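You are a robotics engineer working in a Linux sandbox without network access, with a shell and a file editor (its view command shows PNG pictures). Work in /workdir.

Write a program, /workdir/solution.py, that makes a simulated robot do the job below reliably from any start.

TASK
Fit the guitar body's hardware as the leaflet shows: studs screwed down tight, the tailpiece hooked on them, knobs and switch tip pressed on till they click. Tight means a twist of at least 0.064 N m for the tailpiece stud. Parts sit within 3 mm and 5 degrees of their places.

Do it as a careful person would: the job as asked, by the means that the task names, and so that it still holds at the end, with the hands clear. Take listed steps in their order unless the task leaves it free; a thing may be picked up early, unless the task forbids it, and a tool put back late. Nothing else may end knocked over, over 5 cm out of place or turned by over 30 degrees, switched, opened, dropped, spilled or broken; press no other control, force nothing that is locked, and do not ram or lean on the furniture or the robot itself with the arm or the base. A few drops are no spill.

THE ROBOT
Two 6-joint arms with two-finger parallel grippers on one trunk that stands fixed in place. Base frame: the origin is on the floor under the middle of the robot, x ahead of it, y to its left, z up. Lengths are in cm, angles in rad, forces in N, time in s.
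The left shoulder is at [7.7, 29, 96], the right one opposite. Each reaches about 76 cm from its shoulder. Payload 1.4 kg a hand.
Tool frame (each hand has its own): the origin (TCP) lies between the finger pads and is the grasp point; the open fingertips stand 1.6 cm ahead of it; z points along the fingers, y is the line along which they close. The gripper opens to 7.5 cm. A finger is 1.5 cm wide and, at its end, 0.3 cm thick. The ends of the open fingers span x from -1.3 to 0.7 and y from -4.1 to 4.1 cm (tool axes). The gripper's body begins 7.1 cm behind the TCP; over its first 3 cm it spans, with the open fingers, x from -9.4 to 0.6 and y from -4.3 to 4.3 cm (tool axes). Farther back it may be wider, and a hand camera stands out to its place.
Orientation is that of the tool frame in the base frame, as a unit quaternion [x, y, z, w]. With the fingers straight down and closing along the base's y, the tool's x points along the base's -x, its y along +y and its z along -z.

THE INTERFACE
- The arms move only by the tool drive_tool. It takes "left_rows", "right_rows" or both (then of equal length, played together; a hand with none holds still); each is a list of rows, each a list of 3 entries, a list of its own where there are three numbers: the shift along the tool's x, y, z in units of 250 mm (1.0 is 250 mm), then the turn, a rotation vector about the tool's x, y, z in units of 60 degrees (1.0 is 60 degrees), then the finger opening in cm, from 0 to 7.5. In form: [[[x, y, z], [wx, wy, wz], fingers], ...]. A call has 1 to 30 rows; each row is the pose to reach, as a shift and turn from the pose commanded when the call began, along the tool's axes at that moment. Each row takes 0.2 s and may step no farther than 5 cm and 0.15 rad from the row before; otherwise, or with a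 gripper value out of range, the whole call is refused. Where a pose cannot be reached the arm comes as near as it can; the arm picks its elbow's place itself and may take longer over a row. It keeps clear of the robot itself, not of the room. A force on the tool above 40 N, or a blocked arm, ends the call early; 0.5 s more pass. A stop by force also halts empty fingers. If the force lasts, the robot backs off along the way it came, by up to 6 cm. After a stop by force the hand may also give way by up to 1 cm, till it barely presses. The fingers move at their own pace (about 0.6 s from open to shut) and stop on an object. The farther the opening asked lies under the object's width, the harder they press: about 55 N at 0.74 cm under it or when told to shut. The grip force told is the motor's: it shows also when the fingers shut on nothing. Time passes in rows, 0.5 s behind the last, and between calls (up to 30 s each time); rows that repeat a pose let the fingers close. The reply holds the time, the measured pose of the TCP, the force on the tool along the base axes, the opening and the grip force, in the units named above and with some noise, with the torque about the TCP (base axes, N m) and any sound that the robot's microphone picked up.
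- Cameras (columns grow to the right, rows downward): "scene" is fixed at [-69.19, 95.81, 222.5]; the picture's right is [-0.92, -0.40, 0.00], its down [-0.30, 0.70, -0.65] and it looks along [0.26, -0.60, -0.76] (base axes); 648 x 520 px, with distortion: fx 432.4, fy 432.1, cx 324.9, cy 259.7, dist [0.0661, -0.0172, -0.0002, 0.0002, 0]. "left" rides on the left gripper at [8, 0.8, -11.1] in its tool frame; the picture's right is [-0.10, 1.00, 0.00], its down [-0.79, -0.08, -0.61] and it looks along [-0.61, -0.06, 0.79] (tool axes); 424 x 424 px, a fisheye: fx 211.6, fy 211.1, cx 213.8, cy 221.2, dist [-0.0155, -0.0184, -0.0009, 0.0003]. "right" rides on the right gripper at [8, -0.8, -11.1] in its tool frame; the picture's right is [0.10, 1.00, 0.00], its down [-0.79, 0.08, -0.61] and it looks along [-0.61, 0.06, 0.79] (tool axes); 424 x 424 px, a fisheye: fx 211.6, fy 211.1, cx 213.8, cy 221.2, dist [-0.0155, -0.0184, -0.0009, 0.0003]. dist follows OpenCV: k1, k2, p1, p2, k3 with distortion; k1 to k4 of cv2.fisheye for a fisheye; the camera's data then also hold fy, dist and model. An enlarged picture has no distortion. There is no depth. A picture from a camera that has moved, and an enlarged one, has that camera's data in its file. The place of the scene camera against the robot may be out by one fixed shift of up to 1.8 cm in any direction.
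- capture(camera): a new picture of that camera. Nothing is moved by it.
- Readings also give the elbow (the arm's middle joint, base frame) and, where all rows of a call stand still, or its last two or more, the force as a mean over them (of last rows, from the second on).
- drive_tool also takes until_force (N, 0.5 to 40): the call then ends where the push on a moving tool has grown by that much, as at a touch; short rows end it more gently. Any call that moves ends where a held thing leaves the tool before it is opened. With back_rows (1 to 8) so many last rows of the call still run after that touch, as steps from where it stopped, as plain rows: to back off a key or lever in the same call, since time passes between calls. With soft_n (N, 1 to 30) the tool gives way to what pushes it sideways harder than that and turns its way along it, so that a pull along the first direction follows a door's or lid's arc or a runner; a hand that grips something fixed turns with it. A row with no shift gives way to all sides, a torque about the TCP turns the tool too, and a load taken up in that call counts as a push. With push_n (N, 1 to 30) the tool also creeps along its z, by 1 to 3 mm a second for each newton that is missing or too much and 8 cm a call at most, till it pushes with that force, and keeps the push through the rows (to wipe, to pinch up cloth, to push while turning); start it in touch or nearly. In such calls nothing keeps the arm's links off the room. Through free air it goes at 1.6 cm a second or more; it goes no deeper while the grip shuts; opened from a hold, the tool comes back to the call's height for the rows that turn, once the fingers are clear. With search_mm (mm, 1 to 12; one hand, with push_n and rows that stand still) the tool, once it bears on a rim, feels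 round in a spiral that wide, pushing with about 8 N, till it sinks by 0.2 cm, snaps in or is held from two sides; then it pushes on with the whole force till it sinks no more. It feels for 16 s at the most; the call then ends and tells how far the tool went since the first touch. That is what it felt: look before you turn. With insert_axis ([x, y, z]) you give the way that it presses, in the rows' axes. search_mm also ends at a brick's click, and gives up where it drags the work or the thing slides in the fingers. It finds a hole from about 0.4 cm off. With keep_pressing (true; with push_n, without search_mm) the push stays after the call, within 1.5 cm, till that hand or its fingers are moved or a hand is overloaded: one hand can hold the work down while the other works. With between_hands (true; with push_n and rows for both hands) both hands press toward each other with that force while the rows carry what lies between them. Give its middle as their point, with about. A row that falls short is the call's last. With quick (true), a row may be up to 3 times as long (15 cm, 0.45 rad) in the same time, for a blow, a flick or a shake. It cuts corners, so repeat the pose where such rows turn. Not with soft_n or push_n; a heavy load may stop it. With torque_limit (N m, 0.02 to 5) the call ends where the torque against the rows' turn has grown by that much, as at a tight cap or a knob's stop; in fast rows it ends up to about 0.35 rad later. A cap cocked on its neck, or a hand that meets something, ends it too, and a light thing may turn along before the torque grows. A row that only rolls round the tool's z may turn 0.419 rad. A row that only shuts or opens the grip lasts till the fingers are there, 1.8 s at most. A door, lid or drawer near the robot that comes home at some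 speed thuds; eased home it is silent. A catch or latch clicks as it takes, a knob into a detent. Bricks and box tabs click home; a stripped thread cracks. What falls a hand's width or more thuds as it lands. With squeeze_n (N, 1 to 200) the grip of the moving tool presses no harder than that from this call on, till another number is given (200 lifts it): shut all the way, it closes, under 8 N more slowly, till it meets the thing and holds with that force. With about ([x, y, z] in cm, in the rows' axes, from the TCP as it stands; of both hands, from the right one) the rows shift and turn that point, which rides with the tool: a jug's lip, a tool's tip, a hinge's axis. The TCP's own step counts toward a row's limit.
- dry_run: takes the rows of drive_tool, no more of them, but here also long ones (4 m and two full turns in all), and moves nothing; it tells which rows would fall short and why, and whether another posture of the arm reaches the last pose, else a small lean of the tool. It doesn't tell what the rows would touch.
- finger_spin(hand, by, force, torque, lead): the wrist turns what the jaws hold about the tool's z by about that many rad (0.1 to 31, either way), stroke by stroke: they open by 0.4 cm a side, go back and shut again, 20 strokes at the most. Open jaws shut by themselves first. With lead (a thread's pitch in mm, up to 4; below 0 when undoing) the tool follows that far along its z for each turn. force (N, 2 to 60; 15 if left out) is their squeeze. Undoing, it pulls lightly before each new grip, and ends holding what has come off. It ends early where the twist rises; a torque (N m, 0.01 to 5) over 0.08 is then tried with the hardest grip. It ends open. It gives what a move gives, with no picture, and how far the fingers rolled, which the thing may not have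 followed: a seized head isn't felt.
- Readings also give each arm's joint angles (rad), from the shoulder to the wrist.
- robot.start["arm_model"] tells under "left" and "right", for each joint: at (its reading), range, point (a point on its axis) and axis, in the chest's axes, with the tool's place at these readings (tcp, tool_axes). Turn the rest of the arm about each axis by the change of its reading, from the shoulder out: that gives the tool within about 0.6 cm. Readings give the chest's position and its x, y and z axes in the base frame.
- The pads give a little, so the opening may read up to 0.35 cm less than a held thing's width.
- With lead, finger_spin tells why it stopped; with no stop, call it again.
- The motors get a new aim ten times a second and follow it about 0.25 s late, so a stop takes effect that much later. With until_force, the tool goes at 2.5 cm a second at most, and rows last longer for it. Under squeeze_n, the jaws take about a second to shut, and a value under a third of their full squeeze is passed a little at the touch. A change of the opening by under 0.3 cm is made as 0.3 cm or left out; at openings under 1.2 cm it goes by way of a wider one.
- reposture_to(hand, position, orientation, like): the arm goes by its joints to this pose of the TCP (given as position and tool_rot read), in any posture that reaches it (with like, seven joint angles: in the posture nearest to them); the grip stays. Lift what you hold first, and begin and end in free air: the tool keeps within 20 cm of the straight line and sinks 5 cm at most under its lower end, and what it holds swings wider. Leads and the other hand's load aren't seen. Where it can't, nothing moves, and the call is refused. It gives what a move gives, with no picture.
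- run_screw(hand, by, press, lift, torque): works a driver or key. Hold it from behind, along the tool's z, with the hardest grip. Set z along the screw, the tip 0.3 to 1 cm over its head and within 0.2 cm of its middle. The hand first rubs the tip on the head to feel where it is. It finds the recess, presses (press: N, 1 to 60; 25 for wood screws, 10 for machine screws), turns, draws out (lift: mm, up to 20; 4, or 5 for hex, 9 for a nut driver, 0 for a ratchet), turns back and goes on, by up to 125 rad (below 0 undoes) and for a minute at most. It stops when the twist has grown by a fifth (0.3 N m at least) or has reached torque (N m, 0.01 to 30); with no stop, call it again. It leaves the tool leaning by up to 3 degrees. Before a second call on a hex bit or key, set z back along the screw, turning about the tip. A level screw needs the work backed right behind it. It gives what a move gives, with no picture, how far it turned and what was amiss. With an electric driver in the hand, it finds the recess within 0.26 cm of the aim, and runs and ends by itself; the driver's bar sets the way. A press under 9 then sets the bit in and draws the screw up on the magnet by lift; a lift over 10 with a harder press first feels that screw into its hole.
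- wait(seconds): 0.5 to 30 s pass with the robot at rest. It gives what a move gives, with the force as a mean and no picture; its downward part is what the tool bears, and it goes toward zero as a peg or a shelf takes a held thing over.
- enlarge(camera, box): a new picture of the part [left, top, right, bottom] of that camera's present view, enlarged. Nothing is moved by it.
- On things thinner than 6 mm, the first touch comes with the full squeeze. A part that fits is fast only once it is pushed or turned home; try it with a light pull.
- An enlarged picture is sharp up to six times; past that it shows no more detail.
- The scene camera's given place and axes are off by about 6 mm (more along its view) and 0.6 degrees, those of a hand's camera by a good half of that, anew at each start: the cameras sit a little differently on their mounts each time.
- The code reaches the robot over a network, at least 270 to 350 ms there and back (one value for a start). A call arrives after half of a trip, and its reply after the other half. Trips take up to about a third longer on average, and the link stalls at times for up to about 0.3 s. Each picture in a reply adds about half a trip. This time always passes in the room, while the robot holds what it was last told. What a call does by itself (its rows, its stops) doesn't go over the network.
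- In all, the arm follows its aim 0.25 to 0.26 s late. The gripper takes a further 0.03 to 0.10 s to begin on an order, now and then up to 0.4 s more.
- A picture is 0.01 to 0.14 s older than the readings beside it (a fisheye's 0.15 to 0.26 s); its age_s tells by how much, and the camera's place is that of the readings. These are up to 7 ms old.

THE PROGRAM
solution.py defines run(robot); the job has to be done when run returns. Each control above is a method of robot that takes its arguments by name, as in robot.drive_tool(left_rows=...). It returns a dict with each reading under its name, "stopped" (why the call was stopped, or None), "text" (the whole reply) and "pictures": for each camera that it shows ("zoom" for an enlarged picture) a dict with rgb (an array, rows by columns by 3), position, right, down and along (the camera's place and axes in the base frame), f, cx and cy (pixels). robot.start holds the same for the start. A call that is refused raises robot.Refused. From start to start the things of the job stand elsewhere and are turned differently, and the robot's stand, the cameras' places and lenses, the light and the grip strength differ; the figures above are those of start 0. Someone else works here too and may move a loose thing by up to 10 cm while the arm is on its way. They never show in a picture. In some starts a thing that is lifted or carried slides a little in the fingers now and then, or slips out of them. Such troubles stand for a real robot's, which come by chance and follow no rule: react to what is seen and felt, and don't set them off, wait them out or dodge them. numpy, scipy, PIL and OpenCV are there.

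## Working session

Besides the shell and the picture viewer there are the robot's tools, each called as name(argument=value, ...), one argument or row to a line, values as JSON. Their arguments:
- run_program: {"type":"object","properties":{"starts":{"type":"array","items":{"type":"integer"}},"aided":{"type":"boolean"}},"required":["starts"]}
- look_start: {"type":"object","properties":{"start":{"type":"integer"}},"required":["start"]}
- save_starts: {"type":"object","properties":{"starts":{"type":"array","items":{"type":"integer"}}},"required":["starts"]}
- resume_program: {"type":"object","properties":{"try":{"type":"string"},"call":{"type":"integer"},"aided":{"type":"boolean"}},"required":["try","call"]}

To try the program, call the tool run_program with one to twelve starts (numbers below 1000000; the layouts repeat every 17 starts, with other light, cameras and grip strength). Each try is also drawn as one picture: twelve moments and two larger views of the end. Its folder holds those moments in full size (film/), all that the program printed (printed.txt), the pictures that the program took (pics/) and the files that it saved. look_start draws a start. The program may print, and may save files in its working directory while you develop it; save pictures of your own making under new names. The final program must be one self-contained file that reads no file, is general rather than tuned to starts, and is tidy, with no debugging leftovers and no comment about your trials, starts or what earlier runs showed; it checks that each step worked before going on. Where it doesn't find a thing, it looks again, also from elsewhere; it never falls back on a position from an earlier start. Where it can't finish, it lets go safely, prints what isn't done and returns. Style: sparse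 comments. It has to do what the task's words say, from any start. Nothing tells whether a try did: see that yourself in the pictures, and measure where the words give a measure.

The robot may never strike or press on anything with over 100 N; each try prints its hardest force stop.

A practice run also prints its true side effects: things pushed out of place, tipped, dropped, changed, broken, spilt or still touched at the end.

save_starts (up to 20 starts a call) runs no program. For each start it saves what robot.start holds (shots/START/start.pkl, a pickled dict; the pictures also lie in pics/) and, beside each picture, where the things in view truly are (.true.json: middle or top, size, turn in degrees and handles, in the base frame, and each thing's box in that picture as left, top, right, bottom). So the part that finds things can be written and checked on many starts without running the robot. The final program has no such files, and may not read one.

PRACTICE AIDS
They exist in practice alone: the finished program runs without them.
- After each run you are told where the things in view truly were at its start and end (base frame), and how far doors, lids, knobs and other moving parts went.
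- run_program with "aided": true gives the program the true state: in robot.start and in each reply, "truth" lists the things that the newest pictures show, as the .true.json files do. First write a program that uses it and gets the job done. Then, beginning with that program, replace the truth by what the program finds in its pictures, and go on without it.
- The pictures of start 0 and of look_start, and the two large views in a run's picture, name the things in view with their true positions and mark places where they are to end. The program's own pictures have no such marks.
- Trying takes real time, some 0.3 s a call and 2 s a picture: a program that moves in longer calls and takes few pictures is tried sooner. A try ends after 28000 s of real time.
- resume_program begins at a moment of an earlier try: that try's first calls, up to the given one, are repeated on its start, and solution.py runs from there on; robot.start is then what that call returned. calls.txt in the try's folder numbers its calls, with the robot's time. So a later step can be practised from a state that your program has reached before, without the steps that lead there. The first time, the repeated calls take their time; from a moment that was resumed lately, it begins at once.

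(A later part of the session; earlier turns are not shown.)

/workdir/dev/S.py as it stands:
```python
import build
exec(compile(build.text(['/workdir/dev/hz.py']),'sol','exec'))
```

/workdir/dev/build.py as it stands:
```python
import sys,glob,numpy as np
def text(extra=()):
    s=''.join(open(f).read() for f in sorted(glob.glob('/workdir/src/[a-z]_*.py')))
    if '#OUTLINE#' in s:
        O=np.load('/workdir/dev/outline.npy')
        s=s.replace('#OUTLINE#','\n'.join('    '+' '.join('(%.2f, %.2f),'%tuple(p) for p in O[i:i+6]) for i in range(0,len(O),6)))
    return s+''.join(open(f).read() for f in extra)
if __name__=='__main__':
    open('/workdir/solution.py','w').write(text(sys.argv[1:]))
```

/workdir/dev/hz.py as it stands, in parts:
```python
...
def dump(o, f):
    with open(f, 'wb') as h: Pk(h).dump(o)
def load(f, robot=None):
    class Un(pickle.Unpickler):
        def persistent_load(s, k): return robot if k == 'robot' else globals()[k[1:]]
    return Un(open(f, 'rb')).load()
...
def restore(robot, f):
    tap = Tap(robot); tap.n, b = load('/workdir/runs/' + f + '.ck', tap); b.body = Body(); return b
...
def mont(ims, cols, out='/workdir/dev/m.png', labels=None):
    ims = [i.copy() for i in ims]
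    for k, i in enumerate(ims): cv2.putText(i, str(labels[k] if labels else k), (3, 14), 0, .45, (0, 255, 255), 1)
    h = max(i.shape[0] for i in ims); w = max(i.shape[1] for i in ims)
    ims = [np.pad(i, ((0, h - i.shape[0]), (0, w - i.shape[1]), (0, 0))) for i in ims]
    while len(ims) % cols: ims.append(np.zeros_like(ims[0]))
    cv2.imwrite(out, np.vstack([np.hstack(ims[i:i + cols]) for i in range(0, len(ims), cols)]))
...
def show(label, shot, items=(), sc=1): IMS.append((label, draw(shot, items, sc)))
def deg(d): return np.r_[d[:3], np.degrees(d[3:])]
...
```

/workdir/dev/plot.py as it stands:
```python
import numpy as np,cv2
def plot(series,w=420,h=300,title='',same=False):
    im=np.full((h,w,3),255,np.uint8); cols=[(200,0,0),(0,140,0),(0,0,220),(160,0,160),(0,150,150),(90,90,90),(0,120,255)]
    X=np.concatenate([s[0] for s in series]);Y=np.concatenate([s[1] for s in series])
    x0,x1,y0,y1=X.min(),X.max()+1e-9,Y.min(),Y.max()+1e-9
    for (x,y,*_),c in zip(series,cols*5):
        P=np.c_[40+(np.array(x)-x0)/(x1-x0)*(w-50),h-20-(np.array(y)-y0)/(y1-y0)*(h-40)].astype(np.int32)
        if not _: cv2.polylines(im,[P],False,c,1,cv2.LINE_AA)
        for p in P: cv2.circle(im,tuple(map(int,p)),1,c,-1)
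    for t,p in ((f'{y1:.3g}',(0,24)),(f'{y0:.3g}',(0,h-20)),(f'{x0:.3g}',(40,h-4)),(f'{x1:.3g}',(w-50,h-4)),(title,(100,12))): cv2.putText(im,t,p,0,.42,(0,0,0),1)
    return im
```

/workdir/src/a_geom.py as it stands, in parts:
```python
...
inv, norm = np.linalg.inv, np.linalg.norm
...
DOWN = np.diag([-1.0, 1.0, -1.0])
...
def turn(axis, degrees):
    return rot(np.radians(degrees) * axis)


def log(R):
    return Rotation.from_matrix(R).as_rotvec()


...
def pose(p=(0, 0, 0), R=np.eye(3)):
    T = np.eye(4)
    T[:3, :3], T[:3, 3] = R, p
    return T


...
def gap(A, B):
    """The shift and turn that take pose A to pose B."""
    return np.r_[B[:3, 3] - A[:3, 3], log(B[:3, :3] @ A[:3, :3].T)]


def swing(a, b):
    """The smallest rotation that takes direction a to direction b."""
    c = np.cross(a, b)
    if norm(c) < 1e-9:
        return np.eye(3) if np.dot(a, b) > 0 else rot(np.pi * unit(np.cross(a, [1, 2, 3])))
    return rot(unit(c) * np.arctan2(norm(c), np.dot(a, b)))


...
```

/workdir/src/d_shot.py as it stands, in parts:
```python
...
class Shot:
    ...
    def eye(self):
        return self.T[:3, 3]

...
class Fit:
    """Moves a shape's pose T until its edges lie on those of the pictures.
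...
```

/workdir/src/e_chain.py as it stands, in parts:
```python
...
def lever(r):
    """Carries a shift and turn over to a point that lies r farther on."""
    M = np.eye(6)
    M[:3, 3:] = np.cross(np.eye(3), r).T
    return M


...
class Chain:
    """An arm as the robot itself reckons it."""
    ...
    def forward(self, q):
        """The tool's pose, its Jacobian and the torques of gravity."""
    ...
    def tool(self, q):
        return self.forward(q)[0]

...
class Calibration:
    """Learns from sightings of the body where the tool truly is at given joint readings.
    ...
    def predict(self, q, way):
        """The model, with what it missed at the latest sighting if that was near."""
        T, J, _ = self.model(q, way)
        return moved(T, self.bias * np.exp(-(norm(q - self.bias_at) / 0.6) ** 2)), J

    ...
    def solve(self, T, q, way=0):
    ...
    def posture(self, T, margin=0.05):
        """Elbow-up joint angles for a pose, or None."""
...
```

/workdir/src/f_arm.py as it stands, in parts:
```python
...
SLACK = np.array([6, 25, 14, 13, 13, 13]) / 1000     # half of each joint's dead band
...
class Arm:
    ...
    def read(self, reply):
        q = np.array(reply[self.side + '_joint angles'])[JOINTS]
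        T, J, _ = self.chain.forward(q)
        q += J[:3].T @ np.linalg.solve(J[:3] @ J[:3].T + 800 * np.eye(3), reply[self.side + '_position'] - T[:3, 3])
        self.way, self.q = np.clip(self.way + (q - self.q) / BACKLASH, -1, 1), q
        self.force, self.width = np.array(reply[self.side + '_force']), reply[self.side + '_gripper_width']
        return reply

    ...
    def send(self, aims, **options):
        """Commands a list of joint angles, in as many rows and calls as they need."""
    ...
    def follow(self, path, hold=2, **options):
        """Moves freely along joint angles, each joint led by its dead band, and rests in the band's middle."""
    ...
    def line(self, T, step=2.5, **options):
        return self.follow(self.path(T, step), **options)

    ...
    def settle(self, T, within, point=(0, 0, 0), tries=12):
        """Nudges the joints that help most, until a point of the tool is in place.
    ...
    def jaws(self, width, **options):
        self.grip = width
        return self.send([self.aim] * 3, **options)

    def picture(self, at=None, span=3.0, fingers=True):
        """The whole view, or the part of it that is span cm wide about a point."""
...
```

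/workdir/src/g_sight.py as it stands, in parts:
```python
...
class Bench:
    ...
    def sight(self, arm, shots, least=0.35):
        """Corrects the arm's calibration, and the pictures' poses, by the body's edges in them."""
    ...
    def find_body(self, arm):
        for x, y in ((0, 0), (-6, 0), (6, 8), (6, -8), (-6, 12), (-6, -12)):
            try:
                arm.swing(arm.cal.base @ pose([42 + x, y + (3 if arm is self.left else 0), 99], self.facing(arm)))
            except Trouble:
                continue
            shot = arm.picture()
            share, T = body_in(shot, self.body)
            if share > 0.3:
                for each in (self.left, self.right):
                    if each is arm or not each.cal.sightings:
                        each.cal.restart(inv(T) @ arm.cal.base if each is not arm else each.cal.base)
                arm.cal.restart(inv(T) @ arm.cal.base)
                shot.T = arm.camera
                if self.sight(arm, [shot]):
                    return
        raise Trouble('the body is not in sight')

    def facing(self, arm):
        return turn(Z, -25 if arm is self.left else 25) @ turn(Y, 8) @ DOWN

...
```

run_program(
  starts=[1],
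  aided=true,
)

```text
start 1: the program ran to its end; ended at 3 s after 1 calls; force stops 0; side effects: none; picture: runs/011_start1/film.png
truly, at the start (base frame, cm): soapbar pickup middle [63.1, -24.6, 75.1], turned 21.0 degrees; soapbar pickup middle [50.7, -27.2, 75.1], turned 137.0 degrees; tailpiece middle [41.5, 24.1, 77.0], turned -90.0 degrees; bridge middle [41.5, 29.5, 76.9], turned -90.0 degrees; tailpiece stud middle [26.8, 34.4, 74.6], turned -17.0 degrees; tailpiece stud middle [54.8, 18.3, 74.6], turned 78.0 degrees; control knob middle [20.1, -29.7, 75.8], turned -39.0 degrees; control knob middle [30.0, -36.2, 75.4], turned 64.0 degrees; control knob middle [41.1, -28.6, 74.8], turned -173.0 degrees; switch tip middle [40.4, -22.8, 74.4], turned 96.0 degrees; knob board middle [23.4, -29.4, 74.8], turned -89.0 degrees; guitar body middle [34.5, -2.0, 77.3], turned -90.0 degrees; parts board middle [35.0, 27.0, 75.1], turned -90.0 degrees; leaflet middle [69.3, 4.1, 87.3], turned -94.0 degrees
truly, at the end (base frame, cm): soapbar pickup middle [63.1, -24.6, 75.1], turned 21.0 degrees; soapbar pickup middle [50.7, -27.2, 75.1], turned 137.0 degrees; tailpiece middle [41.5, 24.1, 77.0], turned -90.0 degrees; bridge middle [41.5, 29.5, 76.9], turned -90.0 degrees; tailpiece stud middle [26.8, 34.4, 74.6], turned -17.0 degrees; control knob middle [20.1, -29.7, 75.8], turned -39.0 degrees; control knob middle [30.0, -36.2, 75.4], turned 64.0 degrees; control knob middle [41.1, -28.6, 74.8], turned -173.0 degrees; knob board middle [23.4, -29.4, 74.8], turned -89.0 degrees; guitar body middle [34.5, -2.0, 77.3], turned -90.0 degrees; parts board middle [35.0, 27.0, 75.1], turned -90.0 degrees; bass ukulele neck middle [24.0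, -69.5, 75.4], turned -90.0 degrees
Traceback (most recent call last):
  File "solution.py", line 829, in run
    try: f(robot)
         ~^^^^^^^
  File "solution.py", line 839, in run
    b.find_body(A); fit,m=b.last; print(A.side,fit.support,A.cal.base[:3,3],deg(fit.x)); show('first',m[0],[(b.body,fit.T)])
    ~~~~~~~~~~~^^^
  File "solution.py", line 759, in find_body
    raise Trouble('the body is not in sight')
<run_path>.Trouble: the body is not in sight
```

```bash
cd /workdir/dev && cat > t1.py <<'E'
from S import *
s=pickle.load(open('../shots/1/start.pkl','rb'))
ch=Chain(s['arm_model']['left'],s['chest position']); c=Calibration(ch,np.eye(4))
print(c.posture(pose([42,3,99],turn(Z,-25)@turn(Y,8)@DOWN),-1), ch.range.T)
for tilt in (-45,-25,0,20,45):
    print('tilt',tilt,'(negative: fingers point outward)')
    for z in (75,80,85,90,95,100,105):
        print(z,''.join('#' if c.posture(pose([6+r,30,z],turn(Y,tilt)@DOWN)) is not None else '.' for r in range(6,80,2)))
print('   '+''.join('%-5d'%r for r in range(6,80,10)))
E
python3 t1.py
```

```text
None [[-2.583 -1.536  0.035 -1.536  0.035 -2.059]
 [ 3.019  2.059  3.054  1.536  3.107  2.059]]
tilt -45 (negative: fingers point outward)
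75 ..........#####################......
80 ..........#####################......
85 .......########################......
90 ...###########################.......
95 ..###########################........
100 ############################.........
105 ###########################..........
tilt -25 (negative: fingers point outward)
75 ......#####################..........
80 .....######################..........
85 ###########################..........
90 ##########################...........
95 #########################............
100 .######################..............
105 ...##################................
tilt 0 (negative: fingers point outward)
75 .#####################...............
80 ######################...............
85 #####################................
90 ####################.................
95 ##################...................
100 ...###########.......................
105 .....................................
tilt 20 (negative: fingers point outward)
75 ##################...................
80 #################....................
85 ################.....................
90 #############........................
95 #########............................
100 .....................................
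105 .....................................
tilt 45 (negative: fingers point outward)
75 ###########..........................
80 ##########...........................
85 ########.............................
90 #####................................
95 .....................................
100 .....................................
105 .....................................
   6    16   26   36   46   56   66   76   
```

```bash
cd /workdir && python3 - <<'E'
s=open('src/g_sight.py').read()
s=s.replace("""        for x, y in ((0, 0), (-6, 0), (6, 8), (6, -8), (-6, 12), (-6, -12)):
            try:
                arm.swing(arm.cal.base @ pose([42 + x, y + (3 if arm is self.left else 0), 99], self.facing(arm)))
""","""        for x, y in ((37, 9), (31, 4), (43, 18), (26, -2), (30, 20)):
            try:
                arm.swing(arm.cal.base @ pose([x, y if arm is self.left else -y, 96], self.facing(arm)))
""").replace("turn(Z, -25 if arm is self.left else 25) @ turn(Y, 8) @ DOWN","turn(Z, -35 if arm is self.left else 45) @ turn(Y, -4) @ DOWN")
open('src/g_sight.py','w').write(s)
E
python3 dev/build.py dev/hz.py dev/e7.py; cd dev; cat > t1.py <<'E'
import pickle,glob,json,numpy as np
for st in range(17):
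    T={}
    for f in glob.glob(f'../shots/{st}/pics/*.true.json')+glob.glob(f'../shots/{st}/*.true.json'):
        d=json.load(open(f)); d=d if isinstance(d,list) else d.get('things',d)
        for t in d:
            if 'centre' in t: T[(t['name'],tuple(t['centre']))]=t
    out=[]
    for (n,c),t in sorted(T.items()):
        if n=='guitar body': B=c
        elif n.split()[-1] in('knob','pickup','stud','tip','bridge','tailpiece'):
            r=np.hypot(c[0]-6,c[1]-30*np.sign(c[1]-3))
            if r>46 or r<16: out.append(f'{n.split()[-1]} {r:.0f}')
    print(st,B[:2],'far bushing %.1f'%np.hypot(B[0]+4.1-6,B[1]+8.8-30),'neck pu %.1f'%np.hypot(B[0]-6,B[1]-9.2+30),'bridge pu %.1f'%np.hypot(B[0]-6,B[1]-.4+30),'pot3 %.1f'%np.hypot(B[0]-9.6-6,B[1]+12.8+30),'bridge %.1f'%np.hypot(B[0]-6,B[1]+4.2-30),out)
E
python3 t1.py
```

```text
0 (49.5, 3.0) far bushing 51.0 neck pu 49.6 bridge pu 54.4 pot3 57.0 bridge 49.1 ['bridge 53', 'pickup 53', 'pickup 56', 'tailpiece 53']
1 (34.5, -2.0) far bushing 40.0 neck pu 34.1 bridge pu 39.7 pot3 45.0 bridge 39.8 ['knob 14', 'pickup 57', 'stud 50']
2 (39.5, -2.0) far bushing 44.2 neck pu 38.4 bridge pu 43.4 pot3 47.3 bridge 43.5 ['knob 16']
3 (34.5, 3.0) far bushing 37.3 neck pu 37.1 bridge pu 43.3 pot3 49.5 bridge 36.5 ['knob 47', 'stud 48']
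4 (39.5, 13.0) far bushing 38.5 neck pu 47.6 bridge pu 54.2 pot3 60.7 bridge 35.9 ['knob 47', 'pickup 47']
5 (39.5, 8.0) far bushing 39.8 neck pu 44.2 bridge pu 50.4 pot3 56.1 bridge 37.9 ['pickup 51']
6 (44.5, 13.0) far bushing 43.4 neck pu 51.2 bridge pu 57.4 pot3 62.8 bridge 40.6 ['bridge 50', 'knob 52', 'pickup 58', 'tailpiece 49']
7 (49.5, 3.0) far bushing 51.0 neck pu 49.6 bridge pu 54.4 pot3 57.0 bridge 49.1 ['bridge 51', 'knob 52', 'pickup 49', 'pickup 58', 'tailpiece 51']
8 (34.5, -7.0) far bushing 43.1 neck pu 31.7 bridge pu 36.4 pot3 40.5 bridge 43.5 []
9 (49.5, 8.0) far bushing 49.4 neck pu 52.2 bridge pu 57.5 pot3 61.1 bridge 47.0 ['bridge 51', 'pickup 49', 'pickup 69', 'tailpiece 51']
10 (39.5, 13.0) far bushing 38.5 neck pu 47.6 bridge pu 54.2 pot3 60.7 bridge 35.9 ['knob 47', 'knob 54', 'pickup 48', 'stud 54']
11 (34.5, 8.0) far bushing 35.2 neck pu 40.5 bridge pu 47.2 pot3 54.2 bridge 33.6 ['pickup 51', 'stud 12']
12 (49.5, 3.0) far bushing 51.0 neck pu 49.6 bridge pu 54.4 pot3 57.0 bridge 49.1 ['bridge 51', 'knob 47', 'pickup 49', 'pickup 60', 'tailpiece 51']
13 (34.5, 13.0) far bushing 33.6 neck pu 44.2 bridge pu 51.3 pot3 58.9 bridge 31.2 ['knob 46', 'pickup 57', 'stud 47']
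14 (44.5, -2.0) far bushing 48.5 neck pu 42.8 bridge pu 47.4 pot3 50.0 bridge 47.5 ['pickup 47', 'pickup 49']
15 (44.5, 13.0) far bushing 43.4 neck pu 51.2 bridge pu 57.4 pot3 62.8 bridge 40.6 ['bridge 48', 'pickup 51', 'pickup 62', 'tailpiece 46']
16 (39.5, 3.0) far bushing 41.8 neck pu 41.1 bridge pu 46.7 pot3 51.7 bridge 40.5 ['knob 53']
```

run_program(
  starts=[1],
  aided=true,
)

```text
start 1: the program ran to its end; ended at 69 s after 36 calls; force stops 0; side effects: none; picture: runs/012_start1/film.png
truly, at the start (base frame, cm): soapbar pickup middle [63.1, -24.6, 75.1], turned 21.0 degrees; soapbar pickup middle [50.7, -27.2, 75.1], turned 137.0 degrees; tailpiece middle [41.5, 24.1, 77.0], turned -90.0 degrees; bridge middle [41.5, 29.5, 76.9], turned -90.0 degrees; tailpiece stud middle [26.8, 34.4, 74.6], turned -17.0 degrees; tailpiece stud middle [54.8, 18.3, 74.6], turned 78.0 degrees; control knob middle [20.1, -29.7, 75.8], turned -39.0 degrees; control knob middle [30.0, -36.2, 75.4], turned 64.0 degrees; control knob middle [41.1, -28.6, 74.8], turned -173.0 degrees; switch tip middle [40.4, -22.8, 74.4], turned 96.0 degrees; knob board middle [23.4, -29.4, 74.8], turned -89.0 degrees; guitar body middle [34.5, -2.0, 77.3], turned -90.0 degrees; parts board middle [35.0, 27.0, 75.1], turned -90.0 degrees; leaflet middle [69.3, 4.1, 87.3], turned -94.0 degrees
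truly, at the end (base frame, cm): soapbar pickup middle [63.1, -24.6, 75.1], turned 21.0 degrees; soapbar pickup middle [50.7, -27.2, 75.1], turned 137.0 degrees; tailpiece middle [41.5, 24.1, 77.0], turned -90.0 degrees; bridge middle [41.5, 29.5, 76.9], turned -90.0 degrees; tailpiece stud middle [26.8, 34.4, 74.6], turned -17.0 degrees; control knob middle [41.1, -28.6, 74.8], turned -173.0 degrees; guitar body middle [34.5, -1.9, 77.3], turned -90.0 degrees; parts board middle [35.0, 27.0, 75.1], turned -90.0 degrees; purple power plug middle [33.5, 48.5, 74.6], turned -90.0 degrees; purple power lead middle [23.7, 52.5, 74.3]; leaflet middle [69.3, 4.1, 87.3], turned -94.0 degrees; purple power plug middle [33.5, 56.5, 74.6], turned -90.0 degrees; orange patch plug middle [33.6, 63.5, 74.7], turned -90.0 degrees; knob board middle [23.4, -29.4, 74.8], turned -89.0 degrees
left 0.6363813354344365 [-34.398   0.413 -78.4  ] [-1.021  0.742  0.172 -1.825 -1.715  3.217]
True 0.6723299650233601 [ 0.68  -0.008  0.214 -0.243  0.039  0.32 ]
fingers 0.7838322202686406 [ 0.056 -0.023 -0.323  0.076  0.14  -0.144]
move err [-0.113  0.122 -0.241  0.108  0.469 -0.293] True 0.65 cal err [-0.3   -0.027 -0.073  0.336 -0.055 -0.196]
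move err [ 0.014  0.046  0.007  0.231 -0.441  0.331] True 0.58 cal err [-0.195 -0.322  0.185  0.336  0.677 -0.124]
move err [-0.112  0.009 -0.042  0.069  0.595  0.142] True 0.4 cal err [-0.151  0.198  0.172  0.093  0.487 -0.711]
move err [ 0.049 -0.107  0.34  -0.301 -0.465 -0.239] True 0.73 cal err [-0.163  0.035 -0.161  0.06   0.242  0.269]
move err [ 0.373  0.917  0.139  1.708 -0.497  0.45 ] True 0.71 cal err [ 0.149  0.267  0.058  0.047 -0.161  0.092]
checkpoint left call 18 t 32.8
right 0.6712205935004472 [-34.902   2.141 -78.4  ] [-0.424  0.283 -0.121 -0.019 -0.54  -1.525]
True 0.6206028979539463 [-0.111  0.222  0.138  0.275  0.105  0.203]
fingers 0.8259240830253065 [ 0.039  0.238  0.06  -0.025 -0.145  0.138]
move err [-0.244  0.049 -0.485 -0.578  0.348  0.394] True 0.66 cal err [-0.196  0.089  0.079 -0.025  0.172  0.167]
move err [-0.078  0.182  0.376  0.357 -0.695 -0.174] True 0.58 cal err [ 0.005 -0.068 -0.148 -0.575  0.296  0.03 ]
move err [-0.    -0.087 -0.026  0.153  0.707  0.073] True 0.65 cal err [-0.314  0.071  0.016  0.11   0.568  0.027]
move err [ 0.026 -0.205 -0.152  0.11   0.081  0.164] True 0.67 cal err [-0.15   0.084  0.061 -0.156  0.124  0.074]
move err [-0.125  0.151 -0.081 -0.135  0.105 -0.076] True 0.71 cal err [ 0.022  0.069  0.033  0.076 -0.068  0.246]
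checkpoint both call 36 t 68.0
```

View /workdir/runs/012_start1/show0.png

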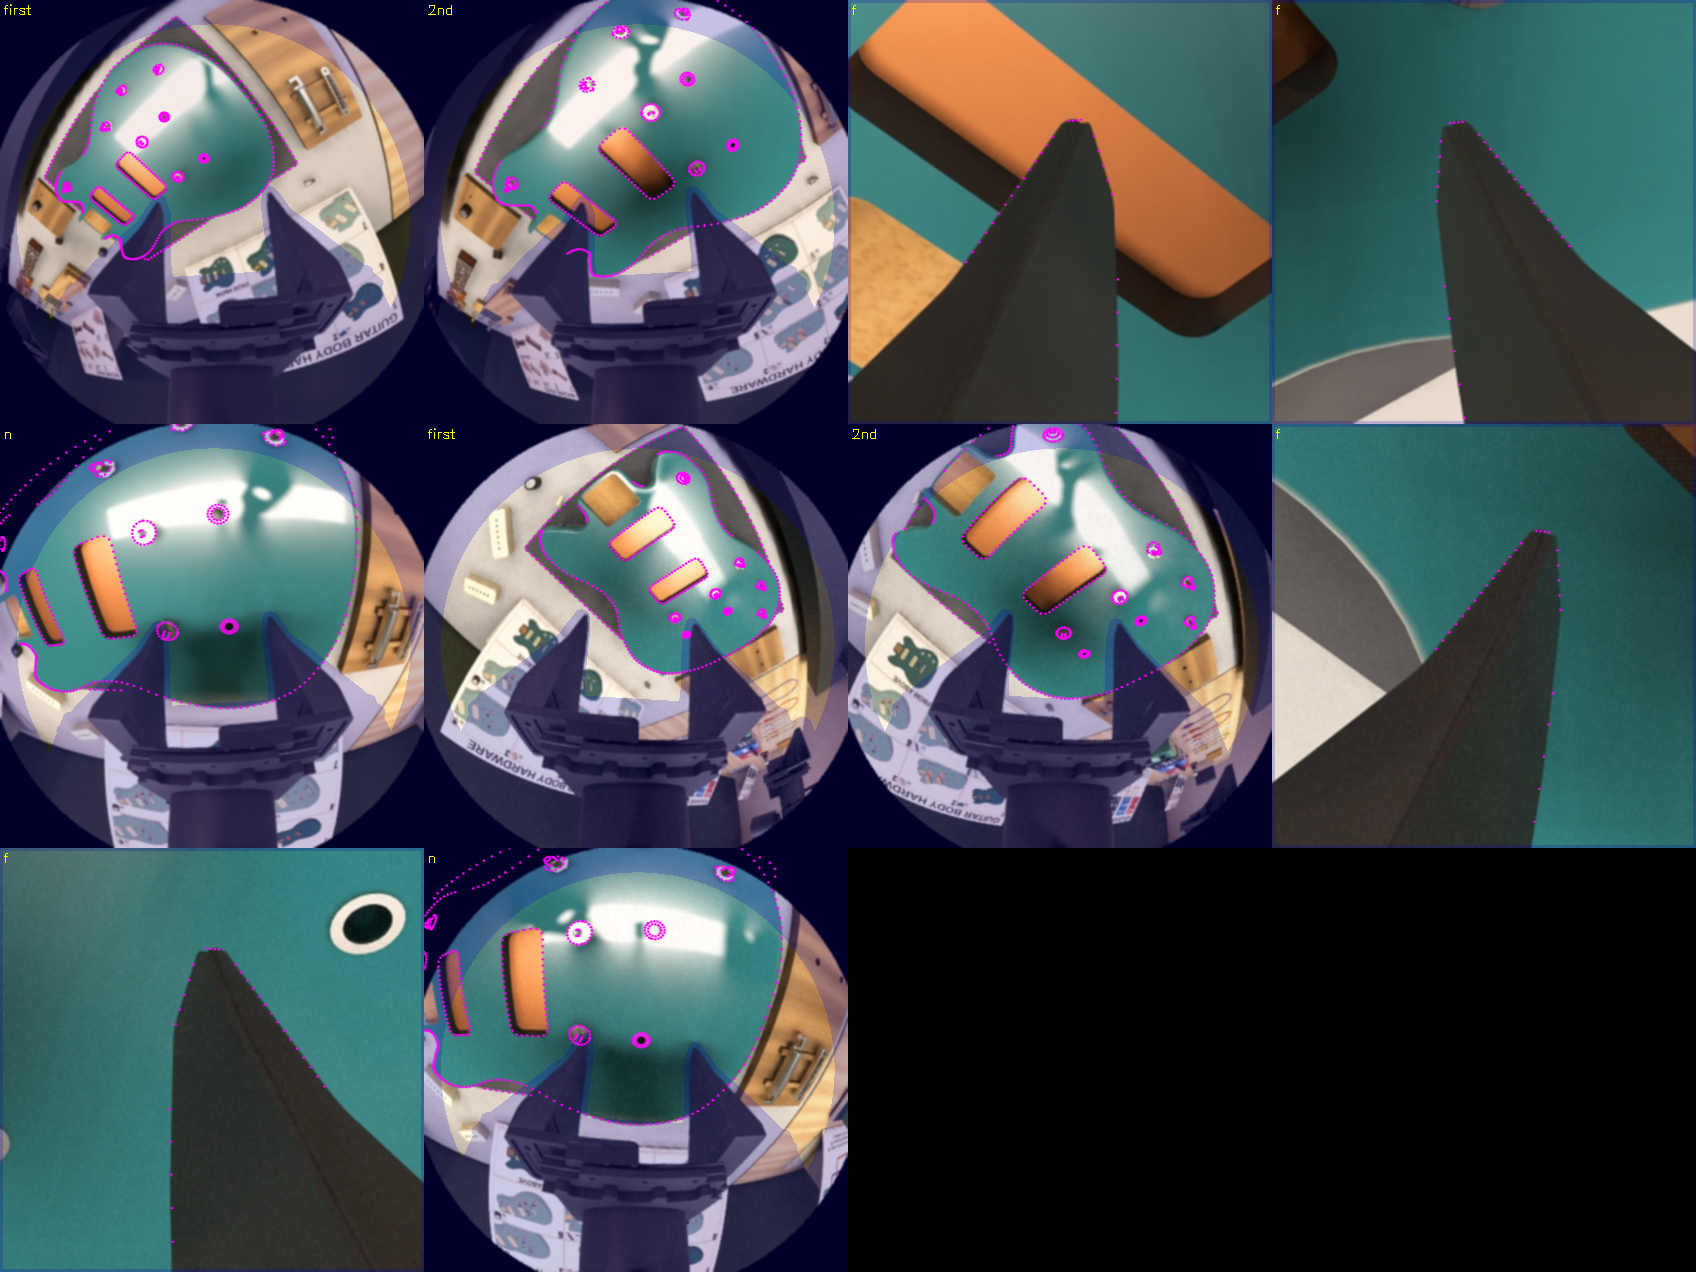

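```bash
cd /workdir && cat > dev/e8.py <<'E'
@guarded
def run(robot):
    b=restore(robot,'012_start1/left'); L=A=b.left; tap=b.robot
    R0=turn(Z,-30)@DOWN; D=[]
    def look(tag=''):
        ok=b.sight(A,[A.picture(),A.picture(np.array([3.9,7,0]),8)]); return b.last[0]
    A.jaws(2.5)
    rng=np.random.default_rng(0)
    P=np.array([5.5,7.5,4.]); A.line(pose(P,R0)); look(); show('z',b.last[1][1],[(b.body,b.last[0].T)])
    for k in range(8):
        T=pose(P+rng.normal(0,[.15,.15,.3]),R0); n=tap.n
        ok=A.settle(T,[.04,.04,.12,1,1,1],(0,0,2.5)); Tp=T@pose([0,0,2.5]); e=deg(gap(Tp,A.tool@pose([0,0,2.5])))
        fit=look(); print(k,ok,tap.n-n-2,'believed',e,'seen',deg(gap(Tp,A.tool@pose([0,0,2.5])))[:3],'sig',np.sqrt(np.diag(inv(fit.info)))[:3],A.way.round(1))
    print(A.edges*1000)
    A.jaws(0); P=np.array([8,8,2.2]); A.line(pose(P,R0)); A.settle(pose(P,R0),[.1,.1,.1,.5,.5,.5]); look()
    q0=A.q.copy(); J=A.cal.predict(A.q,A.way)[1]; dq=np.linalg.solve(J,[0,0,-1,0,0,0]); a0=A.aim+np.sign(dq)*SLACK*.8*(abs(dq)>.003)
    for d in (.2,.4,.6,.8,1,1.3,1.6,2,2.5,3,3.5,4):
        r=A.send([a0+dq*d]*3); print(d,A.tool[:3,3],np.degrees(log(A.tool[:3,:3]@R0.T)),A.force,r['left_torque'],((A.aim-A.q)*1000).round()); D.append((A.aim,A.q,A.force,r['left_torque']))
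        if r['stopped']: break
        if d in (1,2,4):
            s=[A.picture(),A.picture(np.array([3.9,7,0]),8)]; fit=Fit(b.body,np.eye(4),s,[.3]*3+[.02]*3,[.5,.3,.15,.08],A.tool[:3,3]); print('   true',(inv(fit.T)@A.tool)[:3,3],deg(fit.x),fit.support)
    dump((D,A.chain),'D.pkl')
    A.send([a0]); A.line(pose([8,8,6],R0))
E
python3 dev/build.py dev/hz.py dev/e8.py
```

```text
(no output)
```

resume_program(
  try="012_start1",
  call=18,
  aided=true,
)

```text
start 1: the program ran to its end; ended at 144 s after 86 calls; force stops 0; side effects: none; picture: runs/013_start1/film.png
truly, at the start (base frame, cm): soapbar pickup middle [63.1, -24.6, 75.1], turned 21.0 degrees; soapbar pickup middle [50.7, -27.2, 75.1], turned 137.0 degrees; tailpiece middle [41.5, 24.1, 77.0], turned -90.0 degrees; bridge middle [41.5, 29.5, 76.9], turned -90.0 degrees; tailpiece stud middle [26.8, 34.4, 74.6], turned -17.0 degrees; tailpiece stud middle [54.8, 18.3, 74.6], turned 78.0 degrees; control knob middle [20.1, -29.7, 75.8], turned -39.0 degrees; control knob middle [30.0, -36.2, 75.4], turned 64.0 degrees; control knob middle [41.1, -28.6, 74.8], turned -173.0 degrees; switch tip middle [40.4, -22.8, 74.4], turned 96.0 degrees; knob board middle [23.4, -29.4, 74.8], turned -89.0 degrees; guitar body middle [34.5, -2.0, 77.3], turned -90.0 degrees; parts board middle [35.0, 27.0, 75.1], turned -90.0 degrees; leaflet middle [69.3, 4.1, 87.3], turned -94.0 degrees
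truly, at the end (base frame, cm): soapbar pickup middle [63.1, -24.6, 75.1], turned 21.0 degrees; soapbar pickup middle [50.7, -27.2, 75.1], turned 137.0 degrees; tailpiece middle [41.5, 24.1, 77.0], turned -90.0 degrees; bridge middle [41.5, 29.5, 76.9], turned -90.0 degrees; tailpiece stud middle [26.8, 34.4, 74.6], turned -17.0 degrees; tailpiece stud middle [54.8, 18.3, 74.6], turned 78.0 degrees; control knob middle [20.1, -29.7, 75.8], turned -39.0 degrees; control knob middle [30.0, -36.2, 75.4], turned 64.0 degrees; control knob middle [41.1, -28.6, 74.8], turned -173.0 degrees; guitar body middle [34.5, -2.0, 77.3], turned -90.0 degrees; parts board middle [35.0, 27.0, 75.1], turned -90.0 degrees; knob board middle [23.4, -29.4, 74.8], turned -89.0 degrees; leaflet middle [69.3, 4.1, 87.3], turned -94.0 degrees; bass ukulele neck middle [24.0, -69.5, 75.4], turned -90.0 degrees; purple power plug middle [33.5, 48.5, 74.6], turned -90.0 degrees
.009 0.006 0.01 ] [-0.   1.   0.6  0.8 -0.2  1. ]
3 True 8 believed [-0.005  0.012  0.057 -0.383  0.519  0.111] seen [0.07  0.076 0.107] sig [0.009 0.006 0.01 ] [ 0.7 -1.  -0.8  0.9  0.2 -1. ]
4 False 12 believed [-0.049 -0.066 -0.015 -0.767  1.547  0.283] seen [-0.054 -0.116 -0.028] sig [0.008 0.006 0.01 ] [-0.3 -1.  -0.3 -0.4 -1.  -1. ]
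5 True 5 believed [-0.011  0.007  0.002 -0.618  0.667  0.118] seen [-0.001  0.007 -0.023] sig [0.009 0.006 0.01 ] [-0.5  1.  -0.6  1.  -1.  -1. ]
6 True 6 believed [-0.005 -0.02  -0.037 -0.069  0.244 -0.242] seen [-0.008  0.005 -0.04 ] sig [0.009 0.006 0.01 ] [-0.6  0.9 -0.9  1.  -0.1 -1. ]
7 True 4 believed [-0.003  0.018 -0.014 -0.472 -0.019  0.636] seen [-0.028 -0.006 -0.004] sig [0.009 0.006 0.01 ] [-1.  -0.1 -1.  -0.7  0.3  1. ]
[[-10.256 -38.11  -20.373 -13.141 -18.782 -17.673]
 [  6.965  31.265  13.381  14.908  18.672  15.392]]
0.2 [8.102 8.065 2.022] [ 0.08  -0.04   0.195] [ 1.6 -2.   1.9] [0.03, 0.1, 0.03] [-1. 17.  8. -9. -0. -1.]
0.4 [8.14  8.053 1.874] [ 0.007 -0.161  0.204] [ 1.4 -1.7  2. ] [0.01, 0.1, -0.02] [-0. 19.  7. -7. -0. -1.]
0.6 [8.198 8.013 1.834] [-0.088 -0.3    0.2  ] [ 2.8 -0.8  1.9] [-0.01, 0.06, 0.0] [-0. 21. 10. -9. -0. -1.]
0.8 [8.154 8.047 1.63 ] [-0.079 -0.289  0.202] [ 1.2 -0.3  2.6] [-0.04, 0.05, 0.02] [-0. 23.  6. -7. -0. -1.]
1 [8.147 8.046 1.617] [-0.073 -0.274  0.197] [-1.4 -0.4  4. ] [-0.04, -0.01, 0.0] [ -1.  25.  10. -13.  -0.  -1.]
   true [8.125 8.043 1.702] [ 0.022  0.002 -0.086 -0.006 -0.008 -0.003] 0.7384816981638834
1.3 [8.164 8.066 1.611] [-0.084 -0.269  0.239] [ 0.2 -0.6  5. ] [0.01, 0.04, 0.0] [  1.  29.  15. -22.  -0.  -1.]
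1.6 [8.175 8.039 1.577] [-0.096 -0.32   0.21 ] [ 2.8 -1.2  7.1] [0.05, 0.11, 0.03] [ -0.  32.  20. -30.  -1.  -1.]
2 [8.175 8.042 1.552] [-0.086 -0.309  0.213] [ 3.3 -1.7  8.3] [0.05, 0.06, 0.03] [  0.  37.  26. -41.  -1.  -1.]
   true [8.123 8.044 1.702] [ 0.052 -0.002 -0.15  -0.022 -0.028  0.011] 0.7448877820963324
2.5 [8.172 8.045 1.514] [-0.1   -0.33   0.212] [ 3.5 -2.3 10.5] [0.04, 0.15, 0.01] [  0.  44.  33. -54.  -1.  -1.]
3 [8.165 8.029 1.505] [-0.105 -0.329  0.313] [ 5.7 -3.  12.7] [0.08, 0.16, 0.0] [  0.  50.  41. -69.  -0.  -2.]
3.5 [8.162 8.035 1.433] [-0.153 -0.402  0.314] [ 5.3 -3.2 13.9] [0.1, 0.23, 0.0] [  0.  58.  45. -79.  -0.  -2.]
4 [8.14  8.041 1.357] [-0.257 -0.547  0.304] [ 4.4 -3.1 15.9] [0.13, 0.22, 0.02] [  0.  69.  45. -85.  -0.  -2.]
   true [8.113 8.051 1.703] [ 0.027 -0.01  -0.346  0.041  0.1    0.091] 0.7392534608040882
```

```bash
cd /workdir && cat > dev/e9.py <<'E'
@guarded
def run(robot):
    b=restore(robot,'012_start1/left'); L=A=b.left; tap=b.robot
    R0=turn(Z,-30)@DOWN; D=[]
    A.jaws(7.5); rng=np.random.default_rng(0)
    P=np.array([3.5,5.5,5.]); A.line(pose(P,R0)); b.sight(A,[A.picture(),A.picture(np.array([0,5,0]),14)]); q0=A.q.copy(); way=np.ones(6)
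    for k in range(60):
        way=np.where(rng.random(6)<.2,-way,way); way=np.where(abs(A.q-q0)>.02,-np.sign(A.q-q0),way)
        A.follow([A.q+way*rng.uniform(.0012,.004,6)*(rng.random(6)<.8)],hold=1); r=tap.r
        if k%3==2: r=A.send([A.aim+rng.uniform(-.8,.8,6)*SLACK]*2)
        s=[A.picture(),A.picture(np.array([0,5,0]),14)]; fit=Fit(b.body,np.eye(4),s,[.3]*3+[.02]*3,[.3,.15,.08,.08],A.tool[:3,3])
        D.append(dict(q=A.q,aim=A.aim,T=inv(fit.T)@A.tool,info=fit.info,f=A.force,m=r['left_torque']))
    dump((D,A.chain,A.cal),'D.pkl')
E
python3 dev/build.py dev/hz.py dev/e9.py
```

```text
(no output)
```

resume_program(
  try="012_start1",
  call=18,
  aided=false,
)

```text
start 1: the program ran to its end; ended at 222 s after 204 calls; force stops 0; side effects: none; picture: runs/014_start1/film.png
truly, at the start (base frame, cm): soapbar pickup middle [63.1, -24.6, 75.1], turned 21.0 degrees; soapbar pickup middle [50.7, -27.2, 75.1], turned 137.0 degrees; tailpiece middle [41.5, 24.1, 77.0], turned -90.0 degrees; bridge middle [41.5, 29.5, 76.9], turned -90.0 degrees; tailpiece stud middle [26.8, 34.4, 74.6], turned -17.0 degrees; tailpiece stud middle [54.8, 18.3, 74.6], turned 78.0 degrees; control knob middle [20.1, -29.7, 75.8], turned -39.0 degrees; control knob middle [30.0, -36.2, 75.4], turned 64.0 degrees; control knob middle [41.1, -28.6, 74.8], turned -173.0 degrees; switch tip middle [40.4, -22.8, 74.4], turned 96.0 degrees; knob board middle [23.4, -29.4, 74.8], turned -89.0 degrees; guitar body middle [34.5, -2.0, 77.3], turned -90.0 degrees; parts board middle [35.0, 27.0, 75.1], turned -90.0 degrees; leaflet middle [69.3, 4.1, 87.3], turned -94.0 degrees
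truly, at the end (base frame, cm): soapbar pickup middle [63.1, -24.6, 75.1], turned 21.0 degrees; soapbar pickup middle [50.7, -27.2, 75.1], turned 137.0 degrees; tailpiece middle [41.5, 24.1, 77.0], turned -90.0 degrees; bridge middle [41.5, 29.5, 76.9], turned -90.0 degrees; tailpiece stud middle [26.8, 34.4, 74.6], turned -17.0 degrees; tailpiece stud middle [54.8, 18.3, 74.6], turned 78.0 degrees; control knob middle [20.1, -29.7, 75.8], turned -39.0 degrees; control knob middle [30.0, -36.2, 75.4], turned 64.0 degrees; control knob middle [41.1, -28.6, 74.8], turned -173.0 degrees; guitar body middle [34.5, -2.0, 77.3], turned -90.0 degrees; knob board middle [23.4, -29.4, 74.8], turned -89.0 degrees; parts board middle [35.0, 27.0, 75.1], turned -90.0 degrees; leaflet middle [69.3, 4.1, 87.3], turned -94.0 degrees; bass ukulele neck middle [24.0, -69.5, 75.4], turned -90.0 degrees
```

```bash
cd /workdir/dev && cat > t1.py <<'E'
from S import *
from plot import plot
D,ch,cal=load('../runs/014_start1/D.pkl')
cal.bias=cal.bias*0
q=np.array([d['q'] for d in D]); lead=np.array([d['aim']-d['q'] for d in D])
e=np.array([cal.solve(d['T'],d['q'],0)-d['q'] for d in D]); e-=e.mean(0)
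T,J=cal.predict(q[0],0); print('sig joints mrad',np.sqrt(np.diag(inv(J.T@D[0]['info']@J)))*1000)
ims=[]
for j in range(6): ims.append(plot([((q[:,j]-q[0,j])*1000,e[:,j]*1000)],330,260,f'J{j+1} err vs q'))
for j in range(6): ims.append(plot([(lead[:,j]*1000,e[:,j]*1000,1)],330,260,f'J{j+1} err vs lead'))
mont(ims,6)
for j in range(6):
    for b in (.0005,.001,.002,.003,.005):
        w=[0]
        for k in range(1,len(q)): w.append(np.clip(w[-1]+(q[k,j]-q[k-1,j])/b,-1,1))
        A=np.c_[w,lead[:,j],np.ones(len(q))][3:]; x=np.linalg.lstsq(A,e[3:,j],rcond=None)[0]; print(j+1,b,(x*[1000,1,0])[:2],((A@x-e[3:,j]).std()*1000).round(2),(e[:,j].std()*1000).round(2))
D2,_=load('../runs/013_start1/D.pkl')
tau=[];ld=[]
for a,qq,f,m in [(d['aim'],d['q'],d['f'],d['m']) for d in D]+D2:
    J=ch.forward(qq)[1].copy(); J[:3]/=100; tau.append(J.T@np.r_[f,m]); ld.append(a-qq)
tau=np.array(tau);ld=np.array(ld)
for j in range(6): ims.append(plot([(ld[:60,j]*1000,tau[:60,j],1),(ld[60:,j]*1000,tau[60:,j],1)],330,260,f'J{j+1} tau vs lead'))
mont(ims,6)
E
python3 t1.py
```

```text
sig joints mrad [0.367 1.573 2.575 2.219 0.712 0.686]
1 0.0005 [-0.592 -0.413] 1.27 1.5
1 0.001 [-0.759 -0.349] 1.23 1.5
1 0.002 [-0.862 -0.342] 1.22 1.5
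1 0.003 [-0.982 -0.351] 1.19 1.5
1 0.005 [-0.945 -0.4  ] 1.22 1.5
2 0.0005 [ 0.151 -0.05 ] 2.08 2.08
2 0.001 [ 0.079 -0.049] 2.09 2.08
2 0.002 [ 0.003 -0.048] 2.09 2.08
2 0.003 [-0.047 -0.048] 2.09 2.08
2 0.005 [-0.164 -0.05 ] 2.08 2.08
3 0.0005 [-1.04   0.033] 2.96 3.11
3 0.001 [-1.352  0.026] 2.87 3.11
3 0.002 [-1.566  0.036] 2.81 3.11
3 0.003 [-1.817  0.05 ] 2.74 3.11
3 0.005 [-2.403  0.052] 2.49 3.11
4 0.0005 [-0.482 -0.018] 2.16 2.17
4 0.001 [-0.566 -0.018] 2.14 2.17
4 0.002 [-0.571 -0.023] 2.15 2.17
4 0.003 [-0.514 -0.023] 2.16 2.17
4 0.005 [-0.479 -0.021] 2.17 2.17
5 0.0005 [-0.403 -0.145] 0.74 1.01
5 0.001 [-0.398 -0.144] 0.74 1.01
5 0.002 [-0.319 -0.145] 0.78 1.01
5 0.003 [-0.268 -0.144] 0.8 1.01
5 0.005 [-0.183 -0.147] 0.82 1.01
6 0.0005 [-0.147 -0.083] 0.94 0.98
6 0.001 [-0.147 -0.083] 0.94 0.98
6 0.002 [-0.186 -0.086] 0.94 0.98
6 0.003 [-0.153 -0.087] 0.95 0.98
6 0.005 [ 0.055 -0.079] 0.95 0.98
```

View /workdir/dev/m.png

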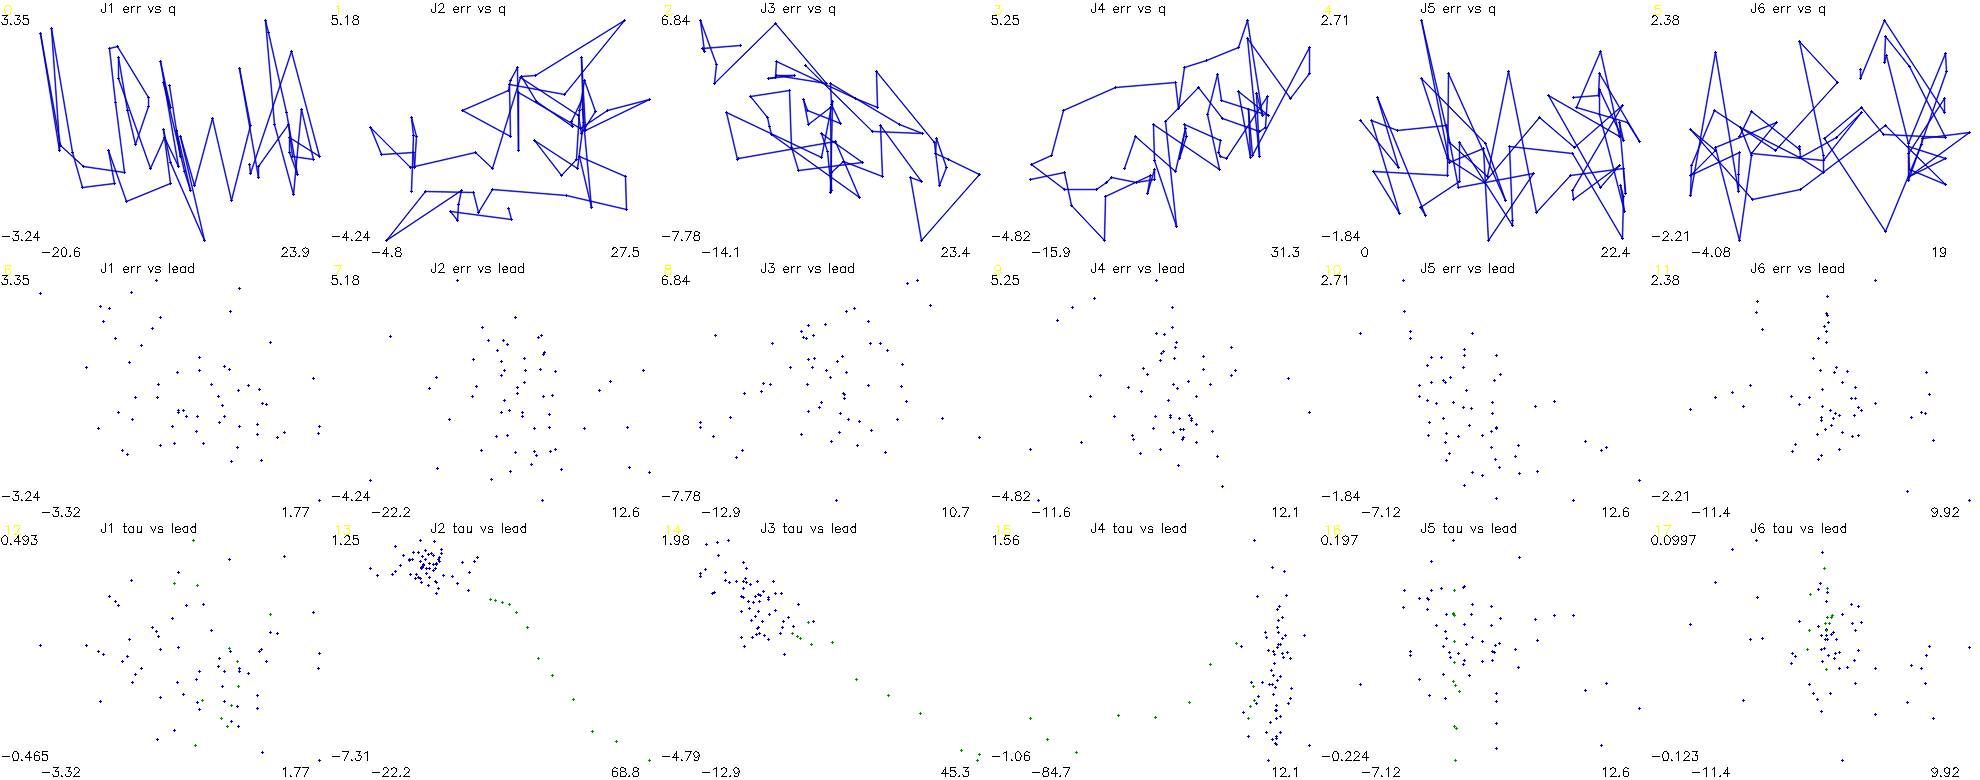

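```bash
cd /workdir/dev && cat > t1.py <<'E'
from S import *
from plot import plot
D,ch,cal=load('../runs/014_start1/D.pkl')
cal.bias=cal.bias*0
q=np.array([d['q'] for d in D]); lead=np.array([d['aim']-d['q'] for d in D])
L=lever(np.array([0,0,-2.5]))
e=np.array([L@gap(cal.predict(d['q'],0)[0],d['T']) for d in D]); e-=e.mean(0); J=L@cal.predict(q[0],0)[1]
print('raw',e.std(0),'step',np.diff(e,axis=0).std(0)); print(J)
W=inv(np.diag([.01,.01,.01,.001,.001,.001]))
for b in (.0005,.001,.002,.003,.005):
    w=[np.zeros(6)]
    for k in range(1,len(q)): w.append(np.clip(w[-1]+(q[k]-q[k-1])/b,-1,1))
    w=np.array(w)
    for name,F in(('way',[w]),('lead',[lead]),('both',[w,lead]),('+q',[w,lead,q-q.mean(0)])):
        A=np.vstack([W@np.hstack([J*f[k] for f in F]+[np.eye(6)]) for k in range(3,len(q))]); y=(e[3:]@W).ravel(); x=np.linalg.lstsq(A,y,rcond=None)[0]
        print(b,name,((A@x-y).reshape(-1,6)@inv(W)).std(0)[:3],x[:6]*(1000 if name!='lead' else 1),x[6:-6])
r=(A@x-y).reshape(-1,6)@inv(W)
mont([plot([(np.arange(60),e[:,k]),(np.arange(3,60),r[:,k])],600,250) for k in range(6)],3)
E
python3 t1.py
```

```text
raw [0.044 0.05  0.022 0.001 0.001 0.002] step [0.054 0.057 0.03  0.001 0.001 0.002]
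[[-26.548 -11.003 -25.36  -20.493  12.168  -2.194]
 [-30.721   9.752  21.258  16.82   14.76   -3.809]
 [ -0.567 -38.909 -19.973   4.372  -0.681  -0.012]
 [  0.025   0.636   0.636   0.636   0.772  -0.001]
 [ -0.003   0.771   0.771   0.771  -0.636  -0.003]
 [ -1.      0.013   0.013   0.013  -0.001   1.   ]]
0.0005 way [0.038 0.046 0.022] [-0.709 -0.201 -0.17  -0.43  -0.36   0.043] []
0.0005 lead [0.04  0.045 0.017] [-0.544 -0.047  0.006 -0.078 -0.153 -0.091] []
0.0005 both [0.035 0.043 0.017] [-0.535 -0.164 -0.131 -0.457 -0.08  -0.004] [-0.44  -0.044 -0.004 -0.087 -0.13  -0.078]
0.0005 +q [0.034 0.04  0.017] [-0.5   -0.153 -0.058 -0.356 -0.026 -0.022] [-0.401 -0.046  0.003 -0.088 -0.121 -0.085 -0.021 -0.008  0.004 -0.028 -0.075  0.043]
0.001 way [0.036 0.044 0.023] [-0.929 -0.206 -0.208 -0.395 -0.431  0.093] []
0.001 lead [0.04  0.045 0.017] [-0.544 -0.047  0.006 -0.078 -0.153 -0.091] []
0.001 both [0.033 0.042 0.018] [-0.724 -0.181 -0.175 -0.41  -0.178  0.046] [-0.368 -0.044 -0.003 -0.085 -0.107 -0.074]
0.001 +q [0.033 0.039 0.017] [-0.675 -0.172 -0.086 -0.3   -0.132  0.017] [-0.342 -0.046  0.004 -0.086 -0.103 -0.077 -0.02  -0.008  0.004 -0.028 -0.058  0.042]
0.002 way [0.035 0.043 0.023] [-1.059 -0.219 -0.212 -0.258 -0.475  0.064] []
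0.002 lead [0.04  0.045 0.017] [-0.544 -0.047  0.006 -0.078 -0.153 -0.091] []
0.002 both [0.032 0.041 0.018] [-0.863 -0.207 -0.182 -0.286 -0.23   0.025] [-0.348 -0.045 -0.    -0.086 -0.087 -0.077]
0.002 +q [0.032 0.039 0.017] [-0.8   -0.202 -0.052 -0.167 -0.182 -0.043] [-0.344 -0.047  0.008 -0.085 -0.09  -0.076 -0.012 -0.006  0.005 -0.033 -0.029  0.041]
0.003 way [0.035 0.043 0.024] [-1.129 -0.235 -0.171 -0.207 -0.478  0.122] []
0.003 lead [0.04  0.045 0.017] [-0.544 -0.047  0.006 -0.078 -0.153 -0.091] []
0.003 both [0.033 0.04  0.018] [-0.942 -0.242 -0.153 -0.234 -0.195  0.061] [-0.367 -0.047  0.004 -0.084 -0.102 -0.083]
0.003 +q [0.032 0.039 0.017] [-0.964 -0.235  0.004 -0.088 -0.276 -0.129] [-0.365 -0.048  0.011 -0.082 -0.104 -0.077 -0.003 -0.003  0.005 -0.037  0.019  0.046]
0.005 way [0.038 0.044 0.024] [-1.035 -0.272 -0.161 -0.16  -0.581  0.279] []
0.005 lead [0.04  0.045 0.017] [-0.544 -0.047  0.006 -0.078 -0.153 -0.091] []
0.005 both [0.034 0.041 0.018] [-0.88  -0.313 -0.153 -0.178 -0.165  0.2  ] [-0.419 -0.049  0.007 -0.08  -0.124 -0.083]
0.005 +q [0.033 0.04  0.017] [-1.036 -0.296  0.068  0.031 -0.272 -0.255] [-0.42  -0.05   0.013 -0.078 -0.125 -0.086  0.01   0.001 -0.    -0.041  0.04   0.058]
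```

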